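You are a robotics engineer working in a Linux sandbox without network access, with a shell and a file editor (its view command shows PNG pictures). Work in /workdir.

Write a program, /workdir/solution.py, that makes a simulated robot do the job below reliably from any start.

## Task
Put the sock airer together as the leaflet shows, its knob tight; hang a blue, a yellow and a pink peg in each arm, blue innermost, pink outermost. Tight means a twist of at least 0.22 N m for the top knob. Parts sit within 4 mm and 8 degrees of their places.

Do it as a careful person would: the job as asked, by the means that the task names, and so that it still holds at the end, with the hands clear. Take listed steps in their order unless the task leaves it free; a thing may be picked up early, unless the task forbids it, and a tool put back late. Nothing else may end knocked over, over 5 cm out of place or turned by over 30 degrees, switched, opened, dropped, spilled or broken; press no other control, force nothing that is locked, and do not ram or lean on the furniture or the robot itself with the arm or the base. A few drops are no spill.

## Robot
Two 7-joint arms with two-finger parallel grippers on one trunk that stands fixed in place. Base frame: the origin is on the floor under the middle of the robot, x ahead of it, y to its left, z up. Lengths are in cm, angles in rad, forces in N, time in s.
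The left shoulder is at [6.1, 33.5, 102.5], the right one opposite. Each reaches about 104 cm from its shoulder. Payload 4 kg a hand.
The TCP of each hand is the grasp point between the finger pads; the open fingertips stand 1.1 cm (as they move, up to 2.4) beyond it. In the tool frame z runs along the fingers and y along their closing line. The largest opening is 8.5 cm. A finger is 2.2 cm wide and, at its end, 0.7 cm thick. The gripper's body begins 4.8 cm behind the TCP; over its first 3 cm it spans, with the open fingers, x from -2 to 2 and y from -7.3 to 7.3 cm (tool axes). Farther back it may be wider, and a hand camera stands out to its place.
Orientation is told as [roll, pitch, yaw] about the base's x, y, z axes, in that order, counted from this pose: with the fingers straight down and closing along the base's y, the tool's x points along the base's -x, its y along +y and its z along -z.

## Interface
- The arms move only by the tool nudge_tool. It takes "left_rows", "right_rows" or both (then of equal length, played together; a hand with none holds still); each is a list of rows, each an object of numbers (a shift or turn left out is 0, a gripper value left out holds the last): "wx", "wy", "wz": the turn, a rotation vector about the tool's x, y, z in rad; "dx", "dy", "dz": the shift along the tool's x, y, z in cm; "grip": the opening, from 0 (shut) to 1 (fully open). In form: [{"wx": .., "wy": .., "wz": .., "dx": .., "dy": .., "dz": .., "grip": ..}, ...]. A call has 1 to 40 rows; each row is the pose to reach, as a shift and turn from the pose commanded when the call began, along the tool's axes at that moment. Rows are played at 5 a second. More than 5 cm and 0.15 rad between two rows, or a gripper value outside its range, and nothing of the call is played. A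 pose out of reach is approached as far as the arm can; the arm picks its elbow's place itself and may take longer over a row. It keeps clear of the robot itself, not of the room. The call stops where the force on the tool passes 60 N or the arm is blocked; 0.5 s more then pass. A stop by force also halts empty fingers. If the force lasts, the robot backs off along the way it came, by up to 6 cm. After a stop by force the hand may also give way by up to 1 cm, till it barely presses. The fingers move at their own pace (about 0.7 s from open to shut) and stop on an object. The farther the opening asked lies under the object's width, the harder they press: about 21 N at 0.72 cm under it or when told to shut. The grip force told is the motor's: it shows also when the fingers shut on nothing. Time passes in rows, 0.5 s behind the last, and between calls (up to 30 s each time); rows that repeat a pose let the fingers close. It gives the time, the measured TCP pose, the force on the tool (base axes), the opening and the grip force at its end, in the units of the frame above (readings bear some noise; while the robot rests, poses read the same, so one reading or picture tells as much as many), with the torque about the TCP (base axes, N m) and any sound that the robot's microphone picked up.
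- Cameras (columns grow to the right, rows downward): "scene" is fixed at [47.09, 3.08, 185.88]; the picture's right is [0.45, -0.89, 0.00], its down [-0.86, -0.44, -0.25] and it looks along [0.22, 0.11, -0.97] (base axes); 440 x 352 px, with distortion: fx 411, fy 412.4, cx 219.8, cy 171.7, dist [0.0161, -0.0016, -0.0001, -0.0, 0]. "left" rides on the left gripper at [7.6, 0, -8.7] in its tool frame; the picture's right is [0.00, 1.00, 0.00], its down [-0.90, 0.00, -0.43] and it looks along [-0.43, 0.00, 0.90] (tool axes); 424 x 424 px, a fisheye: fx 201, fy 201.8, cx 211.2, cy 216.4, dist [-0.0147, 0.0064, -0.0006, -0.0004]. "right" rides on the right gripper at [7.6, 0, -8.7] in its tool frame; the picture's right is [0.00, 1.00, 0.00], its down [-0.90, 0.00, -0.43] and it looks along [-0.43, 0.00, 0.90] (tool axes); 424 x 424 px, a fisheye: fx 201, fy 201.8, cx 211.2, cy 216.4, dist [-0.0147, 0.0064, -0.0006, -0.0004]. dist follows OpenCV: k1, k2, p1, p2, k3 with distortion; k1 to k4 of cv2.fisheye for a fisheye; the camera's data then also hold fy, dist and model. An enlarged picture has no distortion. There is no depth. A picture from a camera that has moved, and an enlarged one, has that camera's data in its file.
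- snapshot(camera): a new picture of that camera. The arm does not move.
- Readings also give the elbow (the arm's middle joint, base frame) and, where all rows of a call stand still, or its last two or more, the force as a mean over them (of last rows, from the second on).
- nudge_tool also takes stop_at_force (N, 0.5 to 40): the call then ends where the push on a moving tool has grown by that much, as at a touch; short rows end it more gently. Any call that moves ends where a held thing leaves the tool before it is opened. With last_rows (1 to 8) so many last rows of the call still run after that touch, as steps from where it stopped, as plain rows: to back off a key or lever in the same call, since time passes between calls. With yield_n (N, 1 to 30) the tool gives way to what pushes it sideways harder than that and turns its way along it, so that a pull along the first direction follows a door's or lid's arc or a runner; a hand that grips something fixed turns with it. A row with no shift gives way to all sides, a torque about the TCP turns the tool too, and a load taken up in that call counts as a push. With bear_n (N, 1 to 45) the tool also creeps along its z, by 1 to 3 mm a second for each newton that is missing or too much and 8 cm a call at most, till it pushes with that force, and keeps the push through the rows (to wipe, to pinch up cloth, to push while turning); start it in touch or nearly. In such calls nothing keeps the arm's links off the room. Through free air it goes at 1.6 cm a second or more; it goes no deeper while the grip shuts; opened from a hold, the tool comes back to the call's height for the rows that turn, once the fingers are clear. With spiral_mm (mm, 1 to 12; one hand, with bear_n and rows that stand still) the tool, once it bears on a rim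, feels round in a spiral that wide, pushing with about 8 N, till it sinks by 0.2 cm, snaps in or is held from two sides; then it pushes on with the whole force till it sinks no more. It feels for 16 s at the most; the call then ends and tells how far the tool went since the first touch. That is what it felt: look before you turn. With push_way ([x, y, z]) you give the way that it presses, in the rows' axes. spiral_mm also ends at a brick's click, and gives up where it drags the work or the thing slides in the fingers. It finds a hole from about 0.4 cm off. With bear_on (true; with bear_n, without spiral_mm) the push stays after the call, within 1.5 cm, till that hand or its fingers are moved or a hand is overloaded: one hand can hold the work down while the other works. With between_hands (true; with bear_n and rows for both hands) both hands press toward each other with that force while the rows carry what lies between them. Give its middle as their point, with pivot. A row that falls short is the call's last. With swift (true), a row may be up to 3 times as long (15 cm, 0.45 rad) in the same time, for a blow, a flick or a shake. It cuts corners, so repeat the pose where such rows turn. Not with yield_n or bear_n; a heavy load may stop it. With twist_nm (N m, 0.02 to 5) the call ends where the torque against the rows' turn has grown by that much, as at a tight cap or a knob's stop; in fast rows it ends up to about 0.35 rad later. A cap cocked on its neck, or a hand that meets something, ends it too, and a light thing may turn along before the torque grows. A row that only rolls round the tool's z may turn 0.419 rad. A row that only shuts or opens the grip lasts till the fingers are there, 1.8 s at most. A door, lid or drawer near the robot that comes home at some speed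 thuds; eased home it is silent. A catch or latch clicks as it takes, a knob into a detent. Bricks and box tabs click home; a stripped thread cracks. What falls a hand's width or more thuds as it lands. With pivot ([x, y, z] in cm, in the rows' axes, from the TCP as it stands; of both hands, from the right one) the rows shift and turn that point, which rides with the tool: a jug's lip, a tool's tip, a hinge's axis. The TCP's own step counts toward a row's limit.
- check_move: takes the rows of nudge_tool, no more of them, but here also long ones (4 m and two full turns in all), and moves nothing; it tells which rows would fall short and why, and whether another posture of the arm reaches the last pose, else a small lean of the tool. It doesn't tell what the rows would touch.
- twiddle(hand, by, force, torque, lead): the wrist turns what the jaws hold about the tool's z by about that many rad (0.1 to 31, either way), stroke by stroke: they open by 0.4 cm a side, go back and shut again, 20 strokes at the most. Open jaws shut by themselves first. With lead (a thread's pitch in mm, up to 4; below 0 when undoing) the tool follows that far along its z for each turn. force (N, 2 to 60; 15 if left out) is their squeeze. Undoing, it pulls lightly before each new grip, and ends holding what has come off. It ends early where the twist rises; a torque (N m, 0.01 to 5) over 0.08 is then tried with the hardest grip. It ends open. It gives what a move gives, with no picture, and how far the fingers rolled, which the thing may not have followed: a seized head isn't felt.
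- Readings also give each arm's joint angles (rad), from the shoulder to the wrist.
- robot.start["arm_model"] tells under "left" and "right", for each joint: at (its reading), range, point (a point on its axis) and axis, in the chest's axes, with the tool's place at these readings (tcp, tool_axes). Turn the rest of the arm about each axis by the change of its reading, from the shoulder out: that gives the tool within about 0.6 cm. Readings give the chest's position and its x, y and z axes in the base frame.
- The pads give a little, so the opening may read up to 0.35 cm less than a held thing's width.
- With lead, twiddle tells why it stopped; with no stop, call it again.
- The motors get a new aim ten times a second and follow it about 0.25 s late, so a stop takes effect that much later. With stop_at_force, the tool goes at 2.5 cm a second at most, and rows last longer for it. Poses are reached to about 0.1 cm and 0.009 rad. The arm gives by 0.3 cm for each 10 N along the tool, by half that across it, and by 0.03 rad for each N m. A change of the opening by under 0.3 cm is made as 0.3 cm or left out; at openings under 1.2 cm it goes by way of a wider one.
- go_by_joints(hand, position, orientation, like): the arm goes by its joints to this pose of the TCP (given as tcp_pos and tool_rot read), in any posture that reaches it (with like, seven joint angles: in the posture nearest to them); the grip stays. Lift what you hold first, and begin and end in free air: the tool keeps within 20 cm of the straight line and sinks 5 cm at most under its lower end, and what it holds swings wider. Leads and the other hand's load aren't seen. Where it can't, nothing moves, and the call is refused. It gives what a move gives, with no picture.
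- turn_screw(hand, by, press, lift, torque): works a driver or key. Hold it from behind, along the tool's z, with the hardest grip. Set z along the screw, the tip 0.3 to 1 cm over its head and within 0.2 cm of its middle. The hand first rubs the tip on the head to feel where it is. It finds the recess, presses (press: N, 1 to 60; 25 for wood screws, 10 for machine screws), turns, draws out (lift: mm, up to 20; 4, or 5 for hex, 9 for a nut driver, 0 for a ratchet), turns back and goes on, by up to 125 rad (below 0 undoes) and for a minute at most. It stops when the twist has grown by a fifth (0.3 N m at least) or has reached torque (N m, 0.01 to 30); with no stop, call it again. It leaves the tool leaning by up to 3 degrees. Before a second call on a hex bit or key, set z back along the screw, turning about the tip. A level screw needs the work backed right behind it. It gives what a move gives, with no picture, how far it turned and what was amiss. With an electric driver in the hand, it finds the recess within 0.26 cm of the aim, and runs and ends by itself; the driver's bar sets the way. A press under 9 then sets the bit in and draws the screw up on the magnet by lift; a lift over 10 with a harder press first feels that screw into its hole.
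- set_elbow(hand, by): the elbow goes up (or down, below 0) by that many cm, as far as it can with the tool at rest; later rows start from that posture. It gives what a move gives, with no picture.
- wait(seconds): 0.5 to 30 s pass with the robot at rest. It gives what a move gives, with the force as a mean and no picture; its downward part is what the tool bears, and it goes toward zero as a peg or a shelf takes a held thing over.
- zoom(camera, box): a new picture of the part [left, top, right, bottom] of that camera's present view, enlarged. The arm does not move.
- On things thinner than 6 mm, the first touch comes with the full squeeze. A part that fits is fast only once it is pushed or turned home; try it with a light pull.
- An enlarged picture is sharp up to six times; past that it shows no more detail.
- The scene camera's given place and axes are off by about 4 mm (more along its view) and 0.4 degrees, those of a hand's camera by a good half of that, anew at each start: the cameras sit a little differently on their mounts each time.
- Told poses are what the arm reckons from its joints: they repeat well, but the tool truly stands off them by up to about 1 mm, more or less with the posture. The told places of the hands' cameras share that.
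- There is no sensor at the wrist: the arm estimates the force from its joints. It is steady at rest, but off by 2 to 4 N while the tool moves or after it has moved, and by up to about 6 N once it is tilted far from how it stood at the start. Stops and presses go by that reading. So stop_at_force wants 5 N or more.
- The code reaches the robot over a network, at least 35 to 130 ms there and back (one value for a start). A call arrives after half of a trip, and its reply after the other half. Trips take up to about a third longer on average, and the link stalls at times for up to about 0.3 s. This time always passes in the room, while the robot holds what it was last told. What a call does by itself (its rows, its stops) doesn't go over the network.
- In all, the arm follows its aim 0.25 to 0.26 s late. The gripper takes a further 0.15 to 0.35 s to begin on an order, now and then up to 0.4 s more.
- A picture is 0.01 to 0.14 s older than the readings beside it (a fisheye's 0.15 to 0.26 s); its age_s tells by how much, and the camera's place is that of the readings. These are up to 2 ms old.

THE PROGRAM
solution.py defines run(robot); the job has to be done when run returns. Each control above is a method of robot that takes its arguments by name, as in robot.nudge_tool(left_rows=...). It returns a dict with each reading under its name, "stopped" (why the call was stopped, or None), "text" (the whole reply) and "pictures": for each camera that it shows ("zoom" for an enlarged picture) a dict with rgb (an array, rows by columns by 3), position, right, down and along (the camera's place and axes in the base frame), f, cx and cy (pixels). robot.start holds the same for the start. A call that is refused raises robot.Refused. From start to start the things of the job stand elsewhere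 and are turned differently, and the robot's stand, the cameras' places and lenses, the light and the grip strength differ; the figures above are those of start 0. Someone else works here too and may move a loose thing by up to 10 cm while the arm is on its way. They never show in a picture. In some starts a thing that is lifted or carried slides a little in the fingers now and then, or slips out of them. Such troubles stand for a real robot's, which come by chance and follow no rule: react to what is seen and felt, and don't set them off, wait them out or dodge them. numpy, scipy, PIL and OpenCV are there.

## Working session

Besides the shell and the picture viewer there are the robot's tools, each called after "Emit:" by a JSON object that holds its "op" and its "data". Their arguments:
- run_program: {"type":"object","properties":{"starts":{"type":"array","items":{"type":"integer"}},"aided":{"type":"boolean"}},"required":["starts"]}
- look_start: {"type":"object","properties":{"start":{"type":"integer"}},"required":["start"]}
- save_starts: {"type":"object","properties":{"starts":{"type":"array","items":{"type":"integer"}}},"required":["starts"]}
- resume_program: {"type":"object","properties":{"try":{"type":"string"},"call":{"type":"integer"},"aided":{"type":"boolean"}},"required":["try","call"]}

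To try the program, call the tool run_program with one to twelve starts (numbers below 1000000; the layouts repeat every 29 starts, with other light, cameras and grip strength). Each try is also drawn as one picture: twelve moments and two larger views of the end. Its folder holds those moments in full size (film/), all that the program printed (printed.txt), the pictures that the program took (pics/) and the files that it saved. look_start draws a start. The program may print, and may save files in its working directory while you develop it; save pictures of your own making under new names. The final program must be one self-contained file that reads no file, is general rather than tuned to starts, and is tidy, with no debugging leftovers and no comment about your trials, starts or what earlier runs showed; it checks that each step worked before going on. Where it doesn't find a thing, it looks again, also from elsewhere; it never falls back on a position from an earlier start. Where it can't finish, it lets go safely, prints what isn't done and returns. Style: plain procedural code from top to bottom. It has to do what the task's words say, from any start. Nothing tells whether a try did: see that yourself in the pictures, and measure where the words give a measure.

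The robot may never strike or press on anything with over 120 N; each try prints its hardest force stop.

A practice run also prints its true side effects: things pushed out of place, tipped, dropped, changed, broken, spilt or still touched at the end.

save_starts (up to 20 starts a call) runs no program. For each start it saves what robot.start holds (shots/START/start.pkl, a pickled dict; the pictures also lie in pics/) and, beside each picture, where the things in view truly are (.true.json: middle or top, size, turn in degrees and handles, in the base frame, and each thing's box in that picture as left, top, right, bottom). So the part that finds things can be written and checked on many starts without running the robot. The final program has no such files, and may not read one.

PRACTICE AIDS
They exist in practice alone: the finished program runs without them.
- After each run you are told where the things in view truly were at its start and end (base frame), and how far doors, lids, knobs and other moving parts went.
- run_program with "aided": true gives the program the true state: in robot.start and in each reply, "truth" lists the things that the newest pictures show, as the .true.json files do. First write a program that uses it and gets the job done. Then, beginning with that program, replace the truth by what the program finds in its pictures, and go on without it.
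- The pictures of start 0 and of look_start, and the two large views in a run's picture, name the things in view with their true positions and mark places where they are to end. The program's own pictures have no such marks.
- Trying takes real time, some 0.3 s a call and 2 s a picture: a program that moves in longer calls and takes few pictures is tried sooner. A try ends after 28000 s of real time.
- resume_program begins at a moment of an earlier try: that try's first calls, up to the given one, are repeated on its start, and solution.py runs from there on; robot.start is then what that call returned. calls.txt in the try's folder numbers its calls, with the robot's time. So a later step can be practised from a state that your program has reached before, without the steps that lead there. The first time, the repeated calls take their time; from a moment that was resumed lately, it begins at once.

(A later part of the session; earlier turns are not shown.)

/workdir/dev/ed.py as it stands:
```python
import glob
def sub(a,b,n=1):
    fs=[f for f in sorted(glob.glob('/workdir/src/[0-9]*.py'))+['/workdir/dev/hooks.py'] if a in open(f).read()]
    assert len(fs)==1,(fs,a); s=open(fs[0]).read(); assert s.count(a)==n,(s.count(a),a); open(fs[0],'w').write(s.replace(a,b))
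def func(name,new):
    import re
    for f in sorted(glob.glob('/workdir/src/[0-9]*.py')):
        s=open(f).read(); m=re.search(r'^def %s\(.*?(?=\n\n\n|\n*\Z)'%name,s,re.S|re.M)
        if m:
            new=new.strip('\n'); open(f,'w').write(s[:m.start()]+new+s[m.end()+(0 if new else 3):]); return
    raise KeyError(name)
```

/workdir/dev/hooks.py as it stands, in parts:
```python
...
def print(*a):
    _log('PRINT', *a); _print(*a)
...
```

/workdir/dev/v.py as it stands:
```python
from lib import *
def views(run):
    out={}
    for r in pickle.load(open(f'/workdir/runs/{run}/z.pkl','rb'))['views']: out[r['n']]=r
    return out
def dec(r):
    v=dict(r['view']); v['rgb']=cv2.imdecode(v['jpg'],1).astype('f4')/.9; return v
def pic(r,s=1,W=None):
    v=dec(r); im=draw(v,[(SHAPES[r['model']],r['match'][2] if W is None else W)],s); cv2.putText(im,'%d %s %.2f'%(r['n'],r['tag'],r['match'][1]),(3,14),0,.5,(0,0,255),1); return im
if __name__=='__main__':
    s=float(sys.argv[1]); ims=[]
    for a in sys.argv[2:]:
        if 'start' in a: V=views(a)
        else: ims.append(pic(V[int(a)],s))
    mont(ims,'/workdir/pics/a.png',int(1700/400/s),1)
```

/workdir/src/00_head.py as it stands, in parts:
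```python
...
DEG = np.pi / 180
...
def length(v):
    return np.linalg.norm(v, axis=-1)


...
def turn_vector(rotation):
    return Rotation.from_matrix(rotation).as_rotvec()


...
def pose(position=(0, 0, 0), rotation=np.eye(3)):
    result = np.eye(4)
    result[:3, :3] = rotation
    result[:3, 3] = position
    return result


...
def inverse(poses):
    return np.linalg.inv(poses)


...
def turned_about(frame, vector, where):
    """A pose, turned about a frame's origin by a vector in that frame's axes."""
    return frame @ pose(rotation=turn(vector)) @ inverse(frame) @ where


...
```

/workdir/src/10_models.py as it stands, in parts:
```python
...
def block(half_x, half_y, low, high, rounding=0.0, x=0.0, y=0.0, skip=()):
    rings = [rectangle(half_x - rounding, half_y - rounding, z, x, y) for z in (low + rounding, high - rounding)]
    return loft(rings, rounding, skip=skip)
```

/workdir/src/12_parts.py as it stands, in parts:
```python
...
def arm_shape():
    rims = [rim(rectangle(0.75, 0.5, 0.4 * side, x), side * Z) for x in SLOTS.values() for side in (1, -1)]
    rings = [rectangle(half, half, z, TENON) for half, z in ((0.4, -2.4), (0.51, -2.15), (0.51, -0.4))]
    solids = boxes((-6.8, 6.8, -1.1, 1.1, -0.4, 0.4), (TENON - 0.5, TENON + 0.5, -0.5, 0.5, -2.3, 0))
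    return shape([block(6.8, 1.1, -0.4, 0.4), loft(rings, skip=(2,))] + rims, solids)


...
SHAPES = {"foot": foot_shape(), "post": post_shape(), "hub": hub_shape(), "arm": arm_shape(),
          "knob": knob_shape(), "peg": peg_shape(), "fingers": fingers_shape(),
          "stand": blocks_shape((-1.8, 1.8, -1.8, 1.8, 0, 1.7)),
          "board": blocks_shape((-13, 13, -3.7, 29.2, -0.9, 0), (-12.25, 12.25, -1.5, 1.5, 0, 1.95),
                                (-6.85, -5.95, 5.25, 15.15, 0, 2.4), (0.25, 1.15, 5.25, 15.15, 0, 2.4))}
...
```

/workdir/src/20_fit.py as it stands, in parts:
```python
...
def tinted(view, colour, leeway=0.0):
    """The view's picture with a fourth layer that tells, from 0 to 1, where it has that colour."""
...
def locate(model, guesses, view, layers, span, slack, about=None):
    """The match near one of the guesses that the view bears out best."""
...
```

Emit:
{"op": "run_program", "data": {"starts": [0,1,2,3,4,5,8,13,15,23], "aided": true}}

```text
start 0: the program ran to its end; ended at 782 s after 363 calls; force stops 0; side effects: none; picture: runs/020_start0/film.png
truly, at the start (base frame, cm): airer foot middle [71.9, 19.2, 74.6], turned 10.0 degrees; square post middle [83.2, 40.9, 81.8], turned -87.0 degrees; square hub middle [78.1, -11.8, 74.0], turned -5.0 degrees; slotted arm middle [67.6, 47.9, 74.7], turned -87.0 degrees; slotted arm middle [73.1, 48.2, 74.7], turned -87.0 degrees; slotted arm middle [71.1, -14.5, 74.7], turned -100.0 degrees; slotted arm middle [72.6, -30.1, 73.3], turned -148.0 degrees; pink airer peg middle [59.7, 55.2, 75.9], turned -87.0 degrees; blue airer peg middle [59.9, 51.0, 75.9], turned -87.0 degrees; yellow airer peg middle [60.2, 46.8, 75.9], turned -87.0 degrees; yellow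 airer peg middle [60.4, 42.6, 75.9], turned -87.0 degrees; pink airer peg middle [60.6, 38.4, 75.9], turned -87.0 degrees; blue airer peg middle [60.8, 34.2, 75.9], turned -87.0 degrees; yellow airer peg middle [60.0, -7.4, 75.9], turned -90.0 degrees; pink airer peg middle [60.0, -11.6, 75.9], turned -90.0 degrees; blue airer peg middle [60.0, -15.8, 75.9], turned -90.0 degrees
truly, at the end (base frame, cm): airer foot middle [63.3, 13.4, 74.6], turned -28.0 degrees; square post middle [63.3, 13.4, 83.1], turned -119.0 degrees; square hub middle [63.3, 13.4, 88.8], turned 60.0 degrees; slotted arm middle [67.4, 20.4, 89.3], turned 60.0 degrees; slotted arm middle [56.4, 17.5, 89.3], turned 149.0 degrees; slotted arm middle [59.2, 6.5, 89.3], turned -120.0 degrees; slotted arm middle [70.2, 9.4, 89.3], turned -30.0 degrees; pink airer peg middle [59.7, 55.2, 75.9], turned -87.0 degrees; blue airer peg middle [59.9, 51.0, 75.9], turned -87.0 degrees; yellow airer peg middle [60.2, 46.8, 75.9], turned -87.0 degrees; yellow airer peg middle [60.4, 42.6, 75.9], turned -87.0 degrees; pink airer peg middle [60.6, 38.4, 75.9], turned -87.0 degrees; blue airer peg middle [58.0, 16.6, 89.1], turned -31.0 degrees; yellow airer peg middle [60.0, -7.4, 75.9], turned -90.0 degrees; pink airer peg middle [60.0, -11.6, 75.9], turned -90.0 degrees; blue airer peg middle [60.0, -15.8, 75.9], turned -90.0 degrees
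cut short

start 1: the program ran to its end; ended at 811 s after 351 calls; force stops 0; side effects: none; picture: runs/020_start1/film.png
truly, at the start (base frame, cm): airer foot middle [78.5, 14.6, 74.6], turned -59.0 degrees; square post middle [83.0, 41.6, 81.8], turned -80.0 degrees; square hub middle [80.3, -11.8, 74.0], turned -82.0 degrees; slotted arm middle [66.7, 46.5, 74.7], turned -80.0 degrees; slotted arm middle [74.1, 45.3, 74.7], turned 85.0 degrees; slotted arm middle [65.0, -14.4, 74.7], turned -92.0 degrees; slotted arm middle [70.5, -14.6, 74.7], turned -92.0 degrees; pink airer peg middle [57.9, 52.7, 75.9], turned -80.0 degrees; blue airer peg middle [58.7, 48.6, 75.9], turned -80.0 degrees; yellow airer peg middle [59.4, 44.4, 75.9], turned -80.0 degrees; yellow airer peg middle [60.2, 40.3, 75.9], turned -80.0 degrees; pink airer peg middle [60.9, 36.2, 75.9], turned -80.0 degrees; blue airer peg middle [61.7, 32.0, 75.9], turned -80.0 degrees; yellow airer peg middle [57.8, -6.3, 75.9], turned -92.0 degrees; pink airer peg middle [57.6, -10.5, 75.9], turned -92.0 degrees; blue airer peg middle [57.4, -14.7, 75.9], turned -92.0 degrees
truly, at the end (base frame, cm): airer foot middle [61.7, 13.2, 74.6], turned -26.0 degrees; square post middle [61.7, 13.2, 83.2], turned -116.0 degrees; square hub middle [61.7, 13.2, 88.8], turned -27.0 degrees; slotted arm middle [65.4, 20.3, 89.3], turned 63.0 degrees; slotted arm middle [54.5, 16.9, 89.3], turned 153.0 degrees; slotted arm middle [68.8, 9.5, 89.3], turned -27.0 degrees; slotted arm middle [58.0, 6.1, 89.3], turned -117.0 degrees; pink airer peg middle [57.9, 52.7, 75.9], turned -80.0 degrees; blue airer peg middle [64.6, 18.7, 89.1], turned -118.0 degrees; yellow airer peg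 middle [59.4, 44.4, 75.9], turned -80.0 degrees; yellow airer peg middle [60.2, 40.3, 75.9], turned -80.0 degrees; pink airer peg middle [60.9, 36.2, 75.9], turned -80.0 degrees; blue airer peg middle [61.7, 32.0, 75.9], turned -80.0 degrees; yellow airer peg middle [57.8, -6.3, 75.9], turned -92.0 degrees; pink airer peg middle [57.6, -10.5, 75.9], turned -92.0 degrees; blue airer peg middle [57.4, -14.7, 75.9], turned -92.0 degrees
cut short

start 2: the program ran to its end; ended at 1156 s after 810 calls; force stops 0; side effects: none; picture: runs/020_start2/film.png
truly, at the start (base frame, cm): airer foot middle [67.0, 12.6, 74.6], turned -79.0 degrees; square post middle [79.8, 38.3, 81.8], turned -90.0 degrees; square hub middle [80.8, -12.5, 74.0], turned -80.0 degrees; slotted arm middle [69.0, 49.4, 74.7], turned 144.0 degrees; slotted arm middle [72.8, 36.7, 73.4], turned 56.0 degrees; slotted arm middle [65.6, -15.7, 74.7], turned -90.0 degrees; slotted arm middle [82.5, -28.8, 72.9], turned -168.0 degrees; pink airer peg middle [57.2, 53.9, 75.9], turned -90.0 degrees; blue airer peg middle [57.2, 49.7, 75.9], turned -90.0 degrees; yellow airer peg middle [57.1, 45.5, 75.9], turned -90.0 degrees; yellow airer peg middle [57.1, 41.3, 75.9], turned -90.0 degrees; pink airer peg middle [57.1, 37.1, 75.9], turned -90.0 degrees; blue airer peg middle [57.1, 32.9, 75.9], turned -90.0 degrees; yellow airer peg middle [58.1, -8.0, 75.9], turned -90.0 degrees; pink airer peg middle [58.1, -12.2, 75.9], turned -90.0 degrees; blue airer peg middle [58.1, -16.4, 75.9], turned -90.0 degrees
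truly, at the end (base frame, cm): airer foot middle [60.6, 12.4, 74.6], turned -105.0 degrees; square post middle [60.5, 12.5, 83.2], turned -105.0 degrees; square hub middle [60.4, 12.5, 88.8], turned -15.0 degrees; slotted arm middle [52.7, 14.6, 89.0], turned 165.0 degrees; slotted arm middle [72.8, 36.7, 73.4], turned 56.0 degrees; slotted arm middle [62.5, 20.2, 89.2], turned 75.0 degrees; slotted arm middle [58.3, 4.7, 89.2], turned -105.0 degrees; pink airer peg middle [57.2, 53.9, 75.9], turned -90.0 degrees; blue airer peg middle [57.2, 49.7, 75.9], turned -90.0 degrees; yellow airer peg middle [57.1, 45.5, 75.9], turned -90.0 degrees; yellow airer peg middle [57.1, 41.3, 75.9], turned -90.0 degrees; pink airer peg middle [57.1, 37.1, 75.9], turned -90.0 degrees; blue airer peg middle [57.1, 32.9, 75.9], turned -90.0 degrees; yellow airer peg middle [58.1, -8.0, 75.9], turned -90.0 degrees; pink airer peg middle [58.1, -12.2, 75.9], turned -90.0 degrees; blue airer peg middle [58.1, -16.4, 75.9], turned -90.0 degrees
Trying again: the left hand did not get hold of the arm.
Trying again: the left hand did not get hold of the arm.
Trying again: the arm did not go in.
cut short

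start 3: the program ran to its end; ended at 582 s after 363 calls; force stops 0; side effects: none; picture: runs/020_start3/film.png
truly, at the start (base frame, cm): airer foot middle [57.3, -42.4, 74.6], turned 45.0 degrees; square post middle [83.1, -32.7, 81.8], turned -133.0 degrees; square hub middle [44.7, -68.8, 74.0], turned -125.0 degrees; slotted arm middle [70.4, -6.6, 73.0], turned -145.0 degrees; slotted arm middle [78.2, -25.5, 74.0], turned -145.0 degrees; slotted arm middle [24.3, -69.8, 72.9], turned 49.0 degrees; slotted arm middle [35.6, -64.3, 74.7], turned -135.0 degrees; pink airer peg middle [77.0, -5.9, 75.9], turned -133.0 degrees; blue airer peg middle [74.2, -9.0, 75.9], turned -133.0 degrees; yellow airer peg middle [71.3, -12.0, 75.9], turned -133.0 degrees; yellow airer peg middle [68.4, -15.1, 75.9], turned -133.0 degrees; pink airer peg middle [65.6, -18.2, 75.9], turned -133.0 degrees; blue airer peg middle [62.7, -21.3, 75.9], turned -133.0 degrees; yellow airer peg middle [31.8, -49.6, 75.9], turned -135.0 degrees; pink airer peg middle [28.8, -52.6, 75.9], turned -135.0 degrees; blue airer peg middle [25.9, -55.6, 75.9], turned -135.0 degrees
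truly, at the end (base frame, cm): airer foot middle [57.3, -42.4, 74.6], turned 45.0 degrees; square post middle [57.3, -42.4, 83.1], turned 135.0 degrees; square hub middle [57.3, -42.4, 88.8], turned -136.0 degrees; slotted arm middle [63.1, -36.8, 89.2], turned 44.0 degrees; slotted arm middle [62.9, -48.2, 89.2], turned -46.0 degrees; slotted arm middle [51.7, -36.7, 89.2], turned 134.0 degrees; slotted arm middle [51.6, -48.1, 89.2], turned -136.0 degrees; pink airer peg middle [77.0, -5.9, 75.9], turned -133.0 degrees; blue airer peg middle [74.2, -9.0, 75.9], turned -133.0 degrees; yellow airer peg middle [71.3, -12.0, 75.9], turned -133.0 degrees; yellow airer peg middle [68.4, -15.1, 75.9], turned -133.0 degrees; pink airer peg middle [65.6, -18.2, 75.9], turned -133.0 degrees; blue airer peg middle [62.7, -21.3, 75.9], turned -133.0 degrees; yellow airer peg middle [31.8, -49.6, 75.9], turned -135.0 degrees; pink airer peg middle [28.8, -52.6, 75.9], turned -135.0 degrees; blue airer peg middle [25.9, -55.6, 75.9], turned -135.0 degrees
Trying again: the arm is not where it was.
Trying again: the arm left the right hand.
cut short

start 4: the program ran to its end; ended at 451 s after 341 calls; force stops 0; side effects: none; picture: runs/020_start4/film.png
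truly, at the start (base frame, cm): airer foot middle [71.8, 9.8, 74.6], turned -2.0 degrees; square post middle [79.1, 36.9, 81.8], turned -99.0 degrees; square hub middle [81.6, -12.8, 74.0], turned -80.0 degrees; slotted arm middle [64.9, 32.0, 73.4], turned -2.0 degrees; slotted arm middle [67.6, 46.2, 74.7], turned 126.0 degrees; slotted arm middle [66.4, -16.0, 74.7], turned -90.0 degrees; slotted arm middle [71.9, -16.1, 74.7], turned -90.0 degrees; pink airer peg middle [59.2, 55.8, 75.9], turned -99.0 degrees; blue airer peg middle [58.6, 51.7, 75.9], turned -99.0 degrees; yellow airer peg middle [57.9, 47.6, 75.9], turned -99.0 degrees; yellow airer peg middle [57.2, 43.4, 75.9], turned -99.0 degrees; pink airer peg middle [56.5, 39.3, 75.9], turned -99.0 degrees; blue airer peg middle [55.8, 35.1, 75.9], turned -99.0 degrees; yellow airer peg middle [58.9, -8.3, 75.9], turned -90.0 degrees; pink airer peg middle [58.9, -12.5, 75.9], turned -90.0 degrees; blue airer peg middle [58.9, -16.7, 75.9], turned -90.0 degrees
truly, at the end (base frame, cm): airer foot middle [61.3, 13.1, 74.6], turned -20.0 degrees; square post middle [61.3, 13.1, 83.1], turned -109.0 degrees; square hub middle [80.5, -17.7, 74.0], turned -81.0 degrees; slotted arm middle [64.9, 32.0, 73.4], turned -2.0 degrees; slotted arm middle [67.6, 46.2, 74.7], turned 126.0 degrees; slotted arm middle [66.4, -16.0, 74.7], turned -90.0 degrees; slotted arm middle [71.9, -16.1, 74.7], turned -90.0 degrees; pink airer peg middle [59.2, 55.8, 75.9], turned -99.0 degrees; blue airer peg middle [58.6, 51.7, 75.9], turned -99.0 degrees; yellow airer peg middle [57.9, 47.6, 75.9], turned -99.0 degrees; yellow airer peg middle [57.2, 43.4, 75.9], turned -99.0 degrees; pink airer peg middle [56.5, 39.3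, 75.9], turned -99.0 degrees; blue airer peg middle [55.8, 35.1, 75.9], turned -99.0 degrees; yellow airer peg middle [58.9, -8.3, 75.9], turned -90.0 degrees; pink airer peg middle [58.9, -12.5, 75.9], turned -90.0 degrees; blue airer peg middle [58.9, -16.7, 75.9], turned -90.0 degrees
Trying again: the hub is not where it was.
Trying again: the hub is not where it was.
Trying again: the hub is not where it was.
Trying again: no hand can take the hub.
Trying again: no hand can take the hub.
Trying again: the hub is not where it was.
Trying again: the hub is not where it was.
cut short

start 5: the program ran to its end; ended at 862 s after 405 calls; force stops 0; side effects: none; picture: runs/020_start5/film.png
truly, at the start (base frame, cm): airer foot middle [68.2, 9.6, 74.6], turned -88.0 degrees; square post middle [80.3, 36.9, 81.8], turned -101.0 degrees; square hub middle [79.7, -11.5, 74.0], turned 179.0 degrees; slotted arm middle [67.2, 31.5, 72.9], turned 130.0 degrees; slotted arm middle [66.0, 51.6, 74.7], turned -94.0 degrees; slotted arm middle [64.5, -20.9, 74.6], turned 79.0 degrees; slotted arm middle [71.2, -22.9, 73.9], turned -97.0 degrees; pink airer peg middle [60.9, 56.4, 75.9], turned -101.0 degrees; blue airer peg middle [60.1, 52.2, 75.9], turned -101.0 degrees; yellow airer peg middle [59.3, 48.1, 75.9], turned -101.0 degrees; yellow airer peg middle [58.5, 44.0, 75.9], turned -101.0 degrees; pink airer peg middle [57.7, 39.9, 75.9], turned -101.0 degrees; blue airer peg middle [57.0, 35.7, 75.9], turned -101.0 degrees; yellow airer peg middle [58.1, -8.0, 75.9], turned -90.0 degrees; pink airer peg middle [58.1, -12.2, 75.9], turned -90.0 degrees; blue airer peg middle [58.1, -16.4, 75.9], turned -90.0 degrees
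truly, at the end (base frame, cm): airer foot middle [62.2, 13.5, 74.6], turned -111.0 degrees; square post middle [62.2, 13.5, 83.1], turned -111.0 degrees; square hub middle [62.2, 13.5, 88.8], turned -113.0 degrees; slotted arm middle [65.3, 20.9, 89.3], turned 67.0 degrees; slotted arm middle [54.8, 16.6, 89.3], turned 157.0 degrees; slotted arm middle [69.6, 10.4, 89.3], turned -23.0 degrees; slotted arm middle [59.1, 6.0, 89.3], turned -113.0 degrees; pink airer peg middle [60.8, 56.4, 75.9], turned -101.0 degrees; blue airer peg middle [60.1, 52.2, 75.9], turned -101.0 degrees; yellow airer peg middle [59.3, 48.1, 75.9], turned -101.0 degrees; yellow airer peg middle [58.5, 44.0, 75.9], turned -101.0 degrees; pink airer peg middle [57.7, 39.9, 75.9], turned -101.0 degrees; blue airer peg middle [57.0, 35.7, 75.9], turned -101.0 degrees; yellow airer peg middle [58.1, -8.0, 75.9], turned -90.0 degrees; pink airer peg middle [58.1, -12.2, 75.9], turned -90.0 degrees; blue airer peg middle [58.1, -16.4, 75.9], turned -90.0 degrees
Trying again: the foot is not where it was.
cut short

start 8: the program ran to its end; ended at 842 s after 390 calls; force stops 0; side effects: none; picture: runs/020_start8/film.png
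truly, at the start (base frame, cm): airer foot middle [72.3, 11.8, 74.6], turned 129.0 degrees; square post middle [80.2, 41.7, 81.8], turned -86.0 degrees; square hub middle [74.8, -31.0, 74.0], turned 16.0 degrees; slotted arm middle [69.5, 40.3, 74.3], turned 169.0 degrees; slotted arm middle [70.0, 32.2, 73.0], turned -142.0 degrees; slotted arm middle [64.4, -21.0, 74.0], turned -92.0 degrees; slotted arm middle [83.5, -16.6, 72.9], turned 178.0 degrees; pink airer peg middle [56.5, 55.6, 75.9], turned -86.0 degrees; blue airer peg middle [56.7, 51.4, 75.9], turned -86.0 degrees; yellow airer peg middle [57.0, 47.2, 75.9], turned -86.0 degrees; yellow airer peg middle [57.3, 43.0, 75.9], turned -86.0 degrees; pink airer peg middle [57.6, 38.8, 75.9], turned -86.0 degrees; blue airer peg middle [57.9, 34.6, 75.9], turned -86.0 degrees; yellow airer peg middle [60.1, -8.5, 75.9], turned -92.0 degrees; pink airer peg middle [60.0, -12.7, 75.9], turned -92.0 degrees; blue airer peg middle [59.9, -16.9, 75.9], turned -92.0 degrees
truly, at the end (base frame, cm): airer foot middle [61.6, 13.2, 74.6], turned 165.0 degrees; square post middle [61.6, 13.2, 83.2], turned -106.0 degrees; square hub middle [61.6, 13.2, 88.8], turned 73.0 degrees; slotted arm middle [64.0, 20.8, 89.3], turned 73.0 degrees; slotted arm middle [54.0, 15.6, 89.3], turned 163.0 degrees; slotted arm middle [69.3, 10.8, 89.3], turned -17.0 degrees; slotted arm middle [59.3, 5.5, 89.3], turned -107.0 degrees; pink airer peg middle [56.5, 55.6, 75.9], turned -86.0 degrees; blue airer peg middle [56.7, 51.4, 75.9], turned -86.0 degrees; yellow airer peg middle [57.0, 47.2, 75.9], turned -86.0 degrees; yellow airer peg middle [57.3, 43.0, 75.9], turned -86.0 degrees; pink airer peg middle [57.6, 38.8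, 75.9], turned -86.0 degrees; blue airer peg middle [55.8, 15.0, 89.1], turned -17.0 degrees; yellow airer peg middle [60.1, -8.5, 75.9], turned -92.0 degrees; pink airer peg middle [60.0, -12.7, 75.9], turned -92.0 degrees; blue airer peg middle [59.9, -16.9, 75.9], turned -92.0 degrees
cut short

start 13: the program ran to its end; ended at 532 s after 332 calls; force stops 0; side effects: none; picture: runs/020_start13/film.png
truly, at the start (base frame, cm): airer foot middle [76.4, 11.4, 74.6], turned -24.0 degrees; square post middle [82.0, 43.6, 81.8], turned -89.0 degrees; square hub middle [80.8, -7.5, 74.0], turned -80.0 degrees; slotted arm middle [72.3, 55.4, 74.7], turned 141.0 degrees; slotted arm middle [73.9, 34.0, 73.0], turned -114.0 degrees; slotted arm middle [64.3, -17.9, 73.9], turned -111.0 degrees; slotted arm middle [76.2, -12.1, 74.3], turned -92.0 degrees; pink airer peg middle [59.2, 58.9, 75.9], turned -89.0 degrees; blue airer peg middle [59.2, 54.7, 75.9], turned -89.0 degrees; yellow airer peg middle [59.3, 50.5, 75.9], turned -89.0 degrees; yellow airer peg middle [59.3, 46.3, 75.9], turned -89.0 degrees; pink airer peg middle [59.4, 42.1, 75.9], turned -89.0 degrees; blue airer peg middle [59.4, 37.9, 75.9], turned -89.0 degrees; yellow airer peg middle [58.1, -3.0, 75.9], turned -90.0 degrees; pink airer peg middle [58.1, -7.2, 75.9], turned -90.0 degrees; blue airer peg middle [58.1, -11.4, 75.9], turned -90.0 degrees
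truly, at the end (base frame, cm): airer foot middle [61.7, 17.4, 74.6], turned -14.0 degrees; square post middle [61.7, 17.4, 83.1], turned -104.0 degrees; square hub middle [61.7, 17.4, 88.8], turned -14.0 degrees; slotted arm middle [54.0, 19.4, 89.2], turned 166.0 degrees; slotted arm middle [63.7, 25.2, 89.2], turned 76.0 degrees; slotted arm middle [59.7, 9.6, 89.2], turned -104.0 degrees; slotted arm middle [69.5, 15.4, 89.2], turned -14.0 degrees; pink airer peg middle [59.2, 58.9, 75.9], turned -89.0 degrees; blue airer peg middle [59.2, 54.7, 75.9], turned -89.0 degrees; yellow airer peg middle [59.3, 50.5, 75.9], turned -89.0 degrees; yellow airer peg middle [59.3, 46.3, 75.9], turned -89.0 degrees; pink airer peg middle [59.4, 42.1, 75.9], turned -89.0 degrees; blue airer peg middle [59.4, 37.9, 75.9], turned -89.0 degrees; yellow airer peg middle [58.1, -3.0, 75.9], turned -90.0 degrees; pink airer peg middle [58.1, -7.2, 75.9], turned -90.0 degrees; blue airer peg middle [58.1, -11.4, 75.9], turned -90.0 degrees
Trying again: the knob is not where it was.
Trying again: the knob is not where it was.
cut short

start 15: the program ran to its end; ended at 754 s after 455 calls; force stops 0; side effects: none; picture: runs/020_start15/film.png
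truly, at the start (base frame, cm): airer foot middle [76.2, 23.2, 74.6], turned 135.0 degrees; square post middle [85.2, 46.4, 81.8], turned -95.0 degrees; square hub middle [86.6, -0.7, 74.0], turned 3.0 degrees; slotted arm middle [75.0, 43.1, 73.4], turned -2.0 degrees; slotted arm middle [71.8, 55.8, 73.8], turned -13.0 degrees; slotted arm middle [70.1, -7.2, 74.7], turned 86.0 degrees; slotted arm middle [81.5, -19.7, 73.4], turned -174.0 degrees; pink airer peg middle [63.9, 63.7, 75.9], turned -95.0 degrees; blue airer peg middle [63.5, 59.5, 75.9], turned -95.0 degrees; yellow airer peg middle [63.2, 55.3, 75.9], turned -95.0 degrees; yellow airer peg middle [62.8, 51.1, 75.9], turned -95.0 degrees; pink airer peg middle [62.5, 47.0, 75.9], turned -95.0 degrees; blue airer peg middle [62.2, 42.8, 75.9], turned -95.0 degrees; yellow airer peg middle [64.5, 2.3, 75.9], turned -93.0 degrees; pink airer peg middle [64.3, -1.9, 75.9], turned -93.0 degrees; blue airer peg middle [64.1, -6.1, 75.9], turned -93.0 degrees
truly, at the end (base frame, cm): airer foot middle [66.6, 22.3, 74.6], turned 101.0 degrees; square post middle [66.6, 22.3, 83.2], turned -169.0 degrees; square hub middle [66.6, 22.3, 88.8], turned 11.0 degrees; slotted arm middle [68.1, 14.4, 89.2], turned -79.0 degrees; slotted arm middle [74.5, 23.8, 89.2], turned 11.0 degrees; slotted arm middle [65.0, 30.1, 89.2], turned 101.0 degrees; slotted arm middle [58.7, 20.7, 89.2], turned -169.0 degrees; pink airer peg middle [63.9, 63.7, 75.9], turned -95.0 degrees; blue airer peg middle [63.5, 59.5, 75.9], turned -95.0 degrees; yellow airer peg middle [63.2, 55.3, 75.9], turned -95.0 degrees; yellow airer peg middle [62.8, 51.1, 75.9], turned -95.0 degrees; pink airer peg middle [62.5, 47.0, 75.9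], turned -95.0 degrees; blue airer peg middle [62.2, 42.8, 75.9], turned -95.0 degrees; yellow airer peg middle [64.5, 2.3, 75.9], turned -93.0 degrees; pink airer peg middle [64.3, -1.9, 75.9], turned -93.0 degrees; blue airer peg middle [64.1, -6.1, 75.9], turned -93.0 degrees
Trying again: the arm is not where it was.
Trying again: the right hand did not get where it was sent.
cut short

start 23: the program ran to its end; ended at 569 s after 346 calls; force stops 0; side effects: none; picture: runs/020_start23/film.png
truly, at the start (base frame, cm): airer foot middle [63.3, 13.4, 74.6], turned 101.0 degrees; square post middle [78.9, 36.8, 81.8], turned -99.0 degrees; square hub middle [81.0, -13.1, 74.0], turned -81.0 degrees; slotted arm middle [60.3, 38.5, 74.3], turned 93.0 degrees; slotted arm middle [66.1, 58.0, 73.3], turned 71.0 degrees; slotted arm middle [65.7, -16.1, 74.7], turned -91.0 degrees; slotted arm middle [72.0, -21.5, 74.3], turned -94.0 degrees; pink airer peg middle [58.8, 55.5, 75.9], turned -99.0 degrees; blue airer peg middle [58.2, 51.3, 75.9], turned -99.0 degrees; yellow airer peg middle [57.5, 47.2, 75.9], turned -99.0 degrees; yellow airer peg middle [56.9, 43.0, 75.9], turned -99.0 degrees; pink airer peg middle [56.3, 38.9, 75.9], turned -99.0 degrees; blue airer peg middle [55.7, 34.7, 75.9], turned -99.0 degrees; yellow airer peg middle [58.3, -8.2, 75.9], turned -91.0 degrees; pink airer peg middle [58.3, -12.4, 75.9], turned -91.0 degrees; blue airer peg middle [58.2, -16.6, 75.9], turned -91.0 degrees
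truly, at the end (base frame, cm): airer foot middle [63.3, 13.4, 74.6], turned 101.0 degrees; square post middle [63.3, 13.5, 83.2], turned -79.0 degrees; square hub middle [63.2, 13.6, 88.8], turned -79.0 degrees; slotted arm middle [60.3, 38.5, 74.3], turned 93.0 degrees; slotted arm middle [71.1, 15.1, 89.2], turned 11.0 degrees; slotted arm middle [61.8, 21.5, 89.0], turned 101.0 degrees; slotted arm middle [55.4, 12.1, 89.2], turned -169.0 degrees; pink airer peg middle [58.8, 55.5, 75.9], turned -99.0 degrees; blue airer peg middle [58.2, 51.3, 75.9], turned -99.0 degrees; yellow airer peg middle [57.5, 47.2, 75.9], turned -99.0 degrees; yellow airer peg middle [56.9, 43.0, 75.9], turned -99.0 degrees; pink airer peg middle [56.3, 38.9, 75.9], turned -99.0 degrees; blue airer peg middle [55.7, 34.7, 75.9], turned -99.0 degrees; yellow airer peg middle [58.3, -8.2, 75.9], turned -91.0 degrees; pink airer peg middle [58.3, -12.4, 75.9], turned -91.0 degrees; blue airer peg middle [58.2, -16.6, 75.9], turned -91.0 degrees
Trying again: the arm left the left hand.
Trying again: the arm left the left hand.
Trying again: the left hand did not get where it was sent.
cut short
```

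```bash
cd /workdir && rm -rf runs/020*/pics; for s in 0 1 2 3 5 8 13 15 23; do grep -A1 " tenon " runs/020_start$s/log.txt | grep -v "^--" | paste - - | sed -E 's/ +/ /g; s/\[[^]]*\] y[-0-9.]+//; s/arm#[0-9]+//' | sed "s/^/s$s/" | awk '{$2="";$3="";print}' | cut -c1-110; done; dev/lg 020_start4 100 260 170 | grep -v "way\|STEP" | tail -22
```

```text
s0   v31 tenon left q0.33 e0.4 t0.5 ERR [ 0. -0.01 -0.02] y0 t0 143 254 rolled by 0.0
s0   v40 tenon left q0.33 e-0.7 t0.6 ERR [ 0.06 -0.04 0.1 ] y0 t1 171 305 rolled by 0.0
s0   v49 tenon right q0.36 e1.0 t2.5 ERR [-0.01 0.08 -0.05] y-0 t2 200 359 rolled by 0.0
s0   v58 tenon right q0.60 e5.6 t53.3 ERR [0.08 0.07 0.04] y0 t-1 227 400 rolled by -1.1
s1   v29 tenon left q0.35 e1.0 t0.4 ERR [ 0.01 0.01 -0.03] y0 t0 141 269 rolled by -0.0
s1   v38 tenon left q0.42 e2.1 t0.6 ERR [ 0.02 -0.05 0.04] y-0 t1 167 314 rolled by 0.6
s1   v47 tenon right q0.35 e0.7 t2.3 ERR [0.04 0.07 0. ] y1 t2 198 373 rolled by 0.0
s2   v32 tenon left q0.46 e1.9 t5.9 ERR [-0.02 0.14 0.04] y0 t-0 152 271 rolled by -5.3
s2   v41 tenon left q0.39 e1.3 t0.7 ERR [ 0.24 -0.1 0.05] y0 t1 178 316 rolled by 0.7
s2   v50 tenon right q0.39 e1.8 t16.6 ERR [ 0.05 -0.33 -0. ] y0 t12 209 376 rolled by 15.6
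s2   v63 tenon right q0.43 e2.2 t37.2 ERR [-0.01 0.36 0.15] y-0 t14 292 502 rolled by -14.8
s2   v155 tenon right q0.41 e2.4 t18.6 ERR [-0.06 -0.39 0.03] y-0 t10 759 1065 rolled by 15.8
s2   v164 tenon right q0.35 e0.9 t23.6 ERR [-0.11 0.06 -0.07] y0 t1 796 1133 rolled by 0.0
s3   v28 tenon right q0.41 e2.0 t5.5 ERR [ 0.02 -0.08 0.06] y0 t1 128 210 rolled by -0.4
s3   v48 tenon right q0.52 e5.5 t45.8 ERR [ 0.02 -0.01 -0.01] y0 t-0 228 371 rolled by 0.4
s3   v57 tenon right q0.54 e5.1 t89.9 ERR [0.13 0.01 0.02] y-0 t-0 256 420 rolled by 0.3
s3   v63 tenon right q0.32 e0.3 t6.4 ERR [0.07 0.05 0. ] y-0 t1 301 471 rolled by -0.0
s3   v76 tenon right q0.54 e6.3 t38.7 ERR [ 0.02 -0.03 0.06] y0 t1 348 559 rolled by -0.3
s5   v32 tenon left q0.36 e0.9 t5.0 ERR [-0.08 -0.02 0.03] y0 t0 178 301 rolled by -0.0
s5   v43 tenon right q0.33 e0.7 t14.8 ERR [0.09 0. 0.02] y1 t2 214 362 rolled by 0.0
s5   v52 tenon left q0.40 e0.5 t4.2 ERR [-0.06 -0.07 0.03] y0 t0 243 412 rolled by -1.0
s5   v62 tenon right q0.42 e2.4 t3.1 ERR [ 0. 0.02 -0.03] y0 t0 274 466 rolled by 1.2
s5   v71 tenon right q0.48 e4.3 t55.2 ERR [0.08 0.03 0.08] y-0 t0 310 533 rolled by -0.0
s8   v29 tenon left q0.36 e0.5 t14.2 ERR [ 0.01 -0.02 0.01] y0 t1 145 251 rolled by 0.0
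s8   v50 tenon right q0.49 e5.0 t94.9 ERR [ 0.07 -0.02 0.02] y-1 t-0 218 388 rolled by -0.2
s13   v29 tenon left q0.32 e0.4 t13.7 ERR [-0.01 -0.05 0.08] y-0 t1 145 265 rolled by -0.0
s13   v38 tenon left q0.37 e1.3 t18.4 ERR [-0.37 -0.21 0.07] y-0 t18 172 311 rolled by 0.0
s13   v47 tenon right q0.44 e2.1 t14.9 ERR [ 0.04 0.05 -0.04] y-0 t1 201 362 rolled by -5.2
s15   v78 tenon right q0.52 e6.2 t0.3 ERR [ 0.05 -0. 0.05] y-0 t0 387 625 rolled by 0.4
s15   v91 tenon left q0.38 e1.2 t28.6 ERR [0.1 0.03 0.05] y1 t-1 441 732 rolled by 0.0
s23   v25 tenon right q0.31 e0.9 t25.3 ERR [-0.45 0.02 -0.01] y-0 t8 124 221 rolled by -0.0
s23   v34 tenon left q0.44 e3.1 t0.8 ERR [ 0.03 0.01 -0.03] y0 t1 153 277 rolled by -0.8
s23   v39 tenon left q0.44 e2.6 t0.6 ERR [ 0.03 0.12 -0.01] y-0 t1 195 334 rolled by -0.7
s23   v45 tenon left q0.39 e0.7 t7.8 ERR [0.05 0.04 0.08] y0 t-0 244 397 rolled by 0.1
s23   v58 tenon right q0.52 e5.3 t54.9 ERR [-0.01 0.05 0.01] y-1 t1 289 488 rolled by 0.3
 101 181 v15 host left q0.89 e21.3 foot#2 [61.41 13.16 74.54] y-19.7 t0.3 ERR [0.11 0.06 -0.06] y0 t0
 102 181 v16 seated left q0.76 e11.1 post#3 [61.42 13.14 83.3] y-19.4 t0.1 ERR [0.12 0.04 0.2] y-0 t0
 102 181 rise 0.22
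 108 199 v17 loose right q0.95 e27.4 hub#4 [81.67 -12.8 73.99] y9.9 t0.0 ERR [0.07 0. -0.01] y-0 t0
 112 206 press None left [-0.18 0.03 1.24] F [-1. 0.4 1.9] 
 113 206 v18 loose right q0.10 e-8.5 hub#4 [81.67 -12.8 73.99] y9.9 t0.0
 114 210 PRINT Trying again: the hub is not where it was.
 142 217 survey s19 scene cpu 14 missing []
 145 242 v20 loose right q0.37 e1.1 hub#4 [80.01 -14.49 74.11] y8.5 t0.0
 145 242 PRINT Trying again: the hub is not where it was.
 175 252 survey s21 scene cpu 16 missing []
 180 281 v22 loose right q0.38 e1.4 hub#4 [80.17 -15.53 74.09] y8.5 t0.0 ERR [-0.33 2.17 0.09] y-1 t0
 180 281 PRINT Trying again: the hub is not where it was.
 208 289 survey s23 scene cpu 22 missing []
 213 326 v24 loose left q0.39 e1.2 hub#4 [80.39 -16.94 75.31] y-170.7 t90.0 ERR [-0.11 0.76 1.31] y0 t90
 213 326 PRINT Trying again: no hand can take the hub.
 243 339 survey s25 scene cpu 15 missing []
 243 339 PRINT Trying again: no hand can take the hub.
```

```bash
cd /workdir/dev && python v.py 1 020_start0 31 49 020_start2 32 50 63 020_start13 38 020_start4 18 20
```

```text
(no output)
```

View /workdir/pics/a.png

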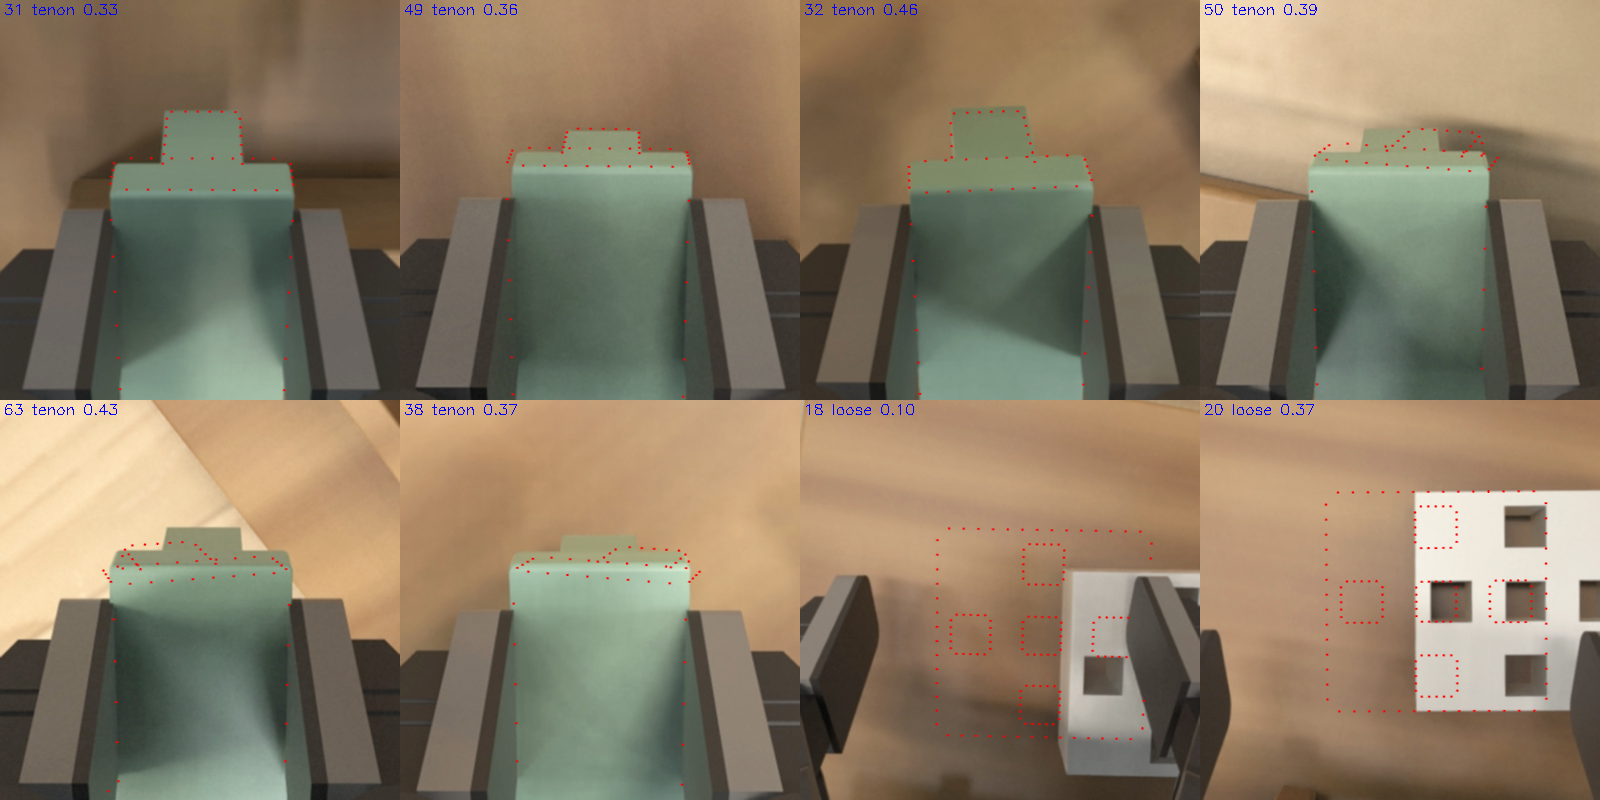

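```bash
cd /workdir && python - <<'E'
import sys; sys.path.insert(0,'dev')
from ed import *
sub("block(6.8, 1.1, -0.4, 0.4)","block(6.8, 1.1, -0.4, 0.4, 0.08)")
E
cat > dev/t5.py <<'E'
from v import *
def half(v,k):
    v=dict(v); v['rgb']=cv2.resize(v['rgb'],None,fx=k,fy=k,interpolation=cv2.INTER_AREA); v['f']*=k; v['centre']=(v['centre']+.5)*k-.5; return v
ims=[]
for s in sys.argv[2:]:
    for n,r in views('020_start'+s).items():
        if r['tag']=='tenon':
            g=r['guesses'][0]; root=r['args'][2]; u=min([u for u in r['truth'] if 'arm' in u['name']],key=lambda u:length(u['centre']-g[:3,3]))
            o='%s %d true %d was %.1f'%(s,n,u['tilt'],np.arccos(g[2,2])/DEG)
            for k,sl in ((.5,(.1,.1,.15,.1,.03,.003)),(.35,(.1,.1,.15,.1,.03,.003))):
                v=half(dec(r),k); G=[turned_about(root,X*a,g) for a in (0,-.1,.1,-.2,.2,-.3,.3)]
                m=locate(SHAPES['arm'],G,v,tinted(v,'mint',.1),.2,sl,root)
                o+=' | q%.2f d%s tilt %.1f'%(m.share,(turn_vector((inverse(g)@m.pose)[:3,:3])[:2]/DEG).round(1),np.arccos(m.pose[2,2])/DEG)
            print(o)
E
cd dev; export OMP_NUM_THREADS=1 OPENBLAS_NUM_THREADS=1; python t5.py a 0 1 2 3 > /tmp/a & python t5.py b 5 8 13 15 23 >/tmp/b; wait; cat /tmp/a /tmp/b
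cat > st.py <<'E'
import re,sys,glob,collections,numpy as np
d=collections.defaultdict(list)
for p in sys.argv[1:]:
  for f in sorted(glob.glob(f'/workdir/runs/{p}*/log.txt')):
    for l in open(f):
        m=re.search(r' v(\d+) (\w+) \w+ q([\d.]+) e(\S+) (?:\w+ )?(\w+)#',l)
        if m: d[m[2],m[5]].append((float(m[3]),f.split('start')[1].split('/')[0]+':'+m[1]))
for k in sorted(d):
    v=sorted(d[k]); print(*k,len(v),'med %.2f'%v[len(v)//2][0],' '.join('%.2f(%s)'%x for x in v[:6]))
E
python st.py 020
```

```text
0 31 true 0 was 0.2 | q0.52 d[-0.3  0.2] tilt 0.5 | q0.59 d[-1.2  0.1] tilt 1.3
0 40 true 0 was 0.1 | q0.52 d[-0.   0.4] tilt 0.3 | q0.62 d[0.2 0.2] tilt 0.2
0 49 true 0 was 2.0 | q0.57 d[ 1.8 -0.9] tilt 2.2 | q0.61 d[ 1.8 -0.7] tilt 2.3
0 58 true 54 was 52.2 | q0.79 d[-1.3  0.2] tilt 53.5 | q0.83 d[-1.4  0.4] tilt 53.6
1 29 true 0 was 0.0 | q0.58 d[-0.1  0.1] tilt 0.1 | q0.68 d[-0.3  0. ] tilt 0.3
1 38 true 0 was 0.2 | q0.56 d[-0.4  0.2] tilt 0.5 | q0.65 d[-1.3  0.8] tilt 1.6
1 47 true 0 was 1.5 | q0.55 d[ 1.9 -0.6] tilt 2.1 | q0.61 d[ 2.  -0.3] tilt 2.3
2 32 true 6 was 2.6 | q0.64 d[-3.9  0.8] tilt 4.3 | q0.72 d[-4.6  0.8] tilt 4.9
2 41 true 0 was 0.0 | q0.67 d[-0.6  1. ] tilt 1.2 | q0.72 d[-0.2  0.5] tilt 0.5
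2 50 true 5 was 5.9 | q0.54 d[-0.8  0.1] tilt 6.1 | q0.63 d[1.6 0.1] tilt 6.2
2 63 true 23 was 23.8 | q0.66 d[2.  0.7] tilt 21.7 | q0.67 d[0.3 0.6] tilt 23.2
2 155 true 9 was 9.9 | q0.60 d[1.  0.1] tilt 10.1 | q0.70 d[1.6 0.2] tilt 10.2
2 164 true 23 was 23.6 | q0.61 d[-0.5  0.7] tilt 23.6 | q0.67 d[0.1 0.5] tilt 23.2
3 28 true 5 was 5.5 | q0.57 d[-1.2  0.1] tilt 5.7 | q0.64 d[-0.4 -0. ] tilt 5.5
3 48 true 46 was 46.1 | q0.68 d[0.8 0.1] tilt 45.4 | q0.74 d[0.9 0.2] tilt 45.2
3 57 true 90 was 90.1 | q0.71 d[0.3 0.1] tilt 89.9 | q0.78 d[0.3 0.1] tilt 89.8
3 63 true 5 was 6.4 | q0.53 d[0.8 0.5] tilt 7.0 | q0.62 d[1.5 0.5] tilt 7.1
3 76 true 38 was 38.4 | q0.75 d[-0.   0.2] tilt 38.6 | q0.80 d[-0.2  0.2] tilt 38.7
5 32 true 5 was 5.0 | q0.54 d[-0.8  0.2] tilt 5.2 | q0.61 d[0.1 0.3] tilt 5.3
5 43 true 13 was 14.8 | q0.56 d[ 1.2 -0.1] tilt 14.7 | q0.56 d[-16.1   0. ] tilt 21.7
5 52 true 4 was 4.1 | q0.55 d[-0.2  0.4] tilt 3.7 | q0.65 d[-0.1  0.5] tilt 3.6
5 62 true 3 was 2.9 | q0.74 d[0.4 0.7] tilt 2.2 | q0.79 d[0.6 0.6] tilt 2.4
5 71 true 55 was 55.2 | q0.81 d[-0.5  0.4] tilt 55.7 | q0.84 d[-0.5  0.3] tilt 55.6
8 29 true 13 was 14.1 | q0.50 d[ 0.5 -0.4] tilt 13.7 | q0.65 d[ 0.2 -0.4] tilt 13.7
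8 50 true 95 was 94.8 | q0.71 d[-0.6  0.3] tilt 95.3 | q0.75 d[-0.7  0.5] tilt 95.5
13 29 true 13 was 13.7 | q0.52 d[-3.2  0.9] tilt 14.9 | q0.64 d[-1.4  0.5] tilt 14.2
13 38 true 0 was 1.1 | q0.54 d[14.4  0.1] tilt 14.5 | q0.62 d[-0.4 -0.1] tilt 1.1
13 47 true 14 was 14.1 | q0.56 d[-5.3 -0.3] tilt 14.7 | q0.67 d[-5.2 -0. ] tilt 14.9
15 78 true 0 was 0.1 | q0.71 d[0.1 0.1] tilt 0.1 | q0.78 d[0.5 0.2] tilt 0.4
15 91 true 30 was 30.4 | q0.59 d[-1.4 -0.2] tilt 29.0 | q0.68 d[-1.5 -0.1] tilt 28.8
23 25 true 17 was 17.2 | q0.54 d[1.1 0. ] tilt 17.3 | q0.58 d[-2.4 -0. ] tilt 17.4
23 34 true 0 was 0.3 | q0.64 d[-0.5  0.5] tilt 0.9 | q0.74 d[-0.3  0.3] tilt 0.7
23 39 true 0 was 0.0 | q0.78 d[-0.1  0.9] tilt 0.9 | q0.81 d[-0.1  0.9] tilt 0.9
23 45 true 8 was 7.8 | q0.52 d[-1.   0.4] tilt 7.5 | q0.61 d[-0.4  0.5] tilt 7.3
23 58 true 54 was 54.6 | q0.65 d[0.1 0. ] tilt 54.7 | q0.71 d[0.4 0.1] tilt 54.9
host arm 6 med 0.84 0.76(0:84) 0.77(1:77) 0.77(8:84) 0.84(1:80) 0.88(8:87) 0.90(0:87)
host foot 38 med 0.88 0.73(3:13) 0.76(3:9) 0.77(23:15) 0.77(23:19) 0.79(15:19) 0.83(3:22)
host hub 90 med 0.72 0.45(15:70) 0.51(15:52) 0.52(13:60) 0.58(1:56) 0.59(15:33) 0.59(1:42)
host post 18 med 0.65 0.42(5:26) 0.43(23:20) 0.44(15:24) 0.47(1:24) 0.50(13:24) 0.52(8:24)
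load arm 281 med 0.68 0.38(2:69) 0.48(2:55) 0.49(2:70) 0.50(5:45) 0.51(2:64) 0.51(2:99)
load foot 8 med 0.83 0.72(15:6) 0.79(0:8) 0.81(8:6) 0.82(2:7) 0.83(5:8) 0.85(1:6)
load hub 27 med 0.81 0.52(13:22) 0.66(13:21) 0.71(5:23) 0.72(5:24) 0.75(1:22) 0.75(23:18)
load knob 8 med 0.76 0.62(1:63) 0.66(1:65) 0.73(5:79) 0.75(8:70) 0.76(5:81) 0.77(0:70)
load peg 9 med 0.63 0.58(8:86) 0.62(1:76) 0.62(1:79) 0.62(8:83) 0.63(0:86) 0.64(0:83)
load post 31 med 0.69 0.00(15:10) 0.00(15:12) 0.00(15:13) 0.65(8:12) 0.66(23:6) 0.66(23:9)
loose arm 91 med 0.80 0.03(15:35) 0.03(3:35) 0.46(23:51) 0.47(23:52) 0.48(0:56) 0.50(0:55)
loose foot 27 med 0.82 0.09(5:4) 0.72(2:6) 0.73(2:5) 0.74(5:7) 0.75(1:5) 0.75(2:4)
loose hub 25 med 0.79 0.10(4:18) 0.21(4:29) 0.30(4:27) 0.37(4:20) 0.38(4:22) 0.39(4:24)
loose knob 11 med 0.65 0.29(13:66) 0.35(13:68) 0.46(13:65) 0.55(1:62) 0.64(5:78) 0.65(1:61)
loose peg 6 med 0.72 0.67(8:82) 0.71(8:81) 0.72(0:82) 0.72(1:74) 0.74(0:81) 0.74(1:75)
loose post 20 med 0.72 0.53(15:9) 0.64(15:8) 0.67(2:9) 0.69(2:10) 0.70(0:11) 0.70(1:9)
seated arm 34 med 0.80 0.48(3:81) 0.62(15:74) 0.67(8:55) 0.73(5:76) 0.77(23:50) 0.77(23:63)
seated hub 9 med 0.83 0.62(13:25) 0.75(23:21) 0.79(5:27) 0.82(1:25) 0.83(0:27) 0.83(15:25)
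seated knob 16 med 0.64 0.57(8:78) 0.59(0:78) 0.61(0:74) 0.61(5:85) 0.61(5:87) 0.62(0:76)
seated peg 3 med 0.65 0.63(8:88) 0.65(0:88) 0.69(1:81)
seated post 10 med 0.74 0.68(23:11) 0.71(8:15) 0.74(0:17) 0.74(13:15) 0.74(2:16) 0.74(5:17)
tenon arm 35 med 0.40 0.31(23:25) 0.32(13:29) 0.32(3:63) 0.33(0:31) 0.33(0:40) 0.33(5:43)
```

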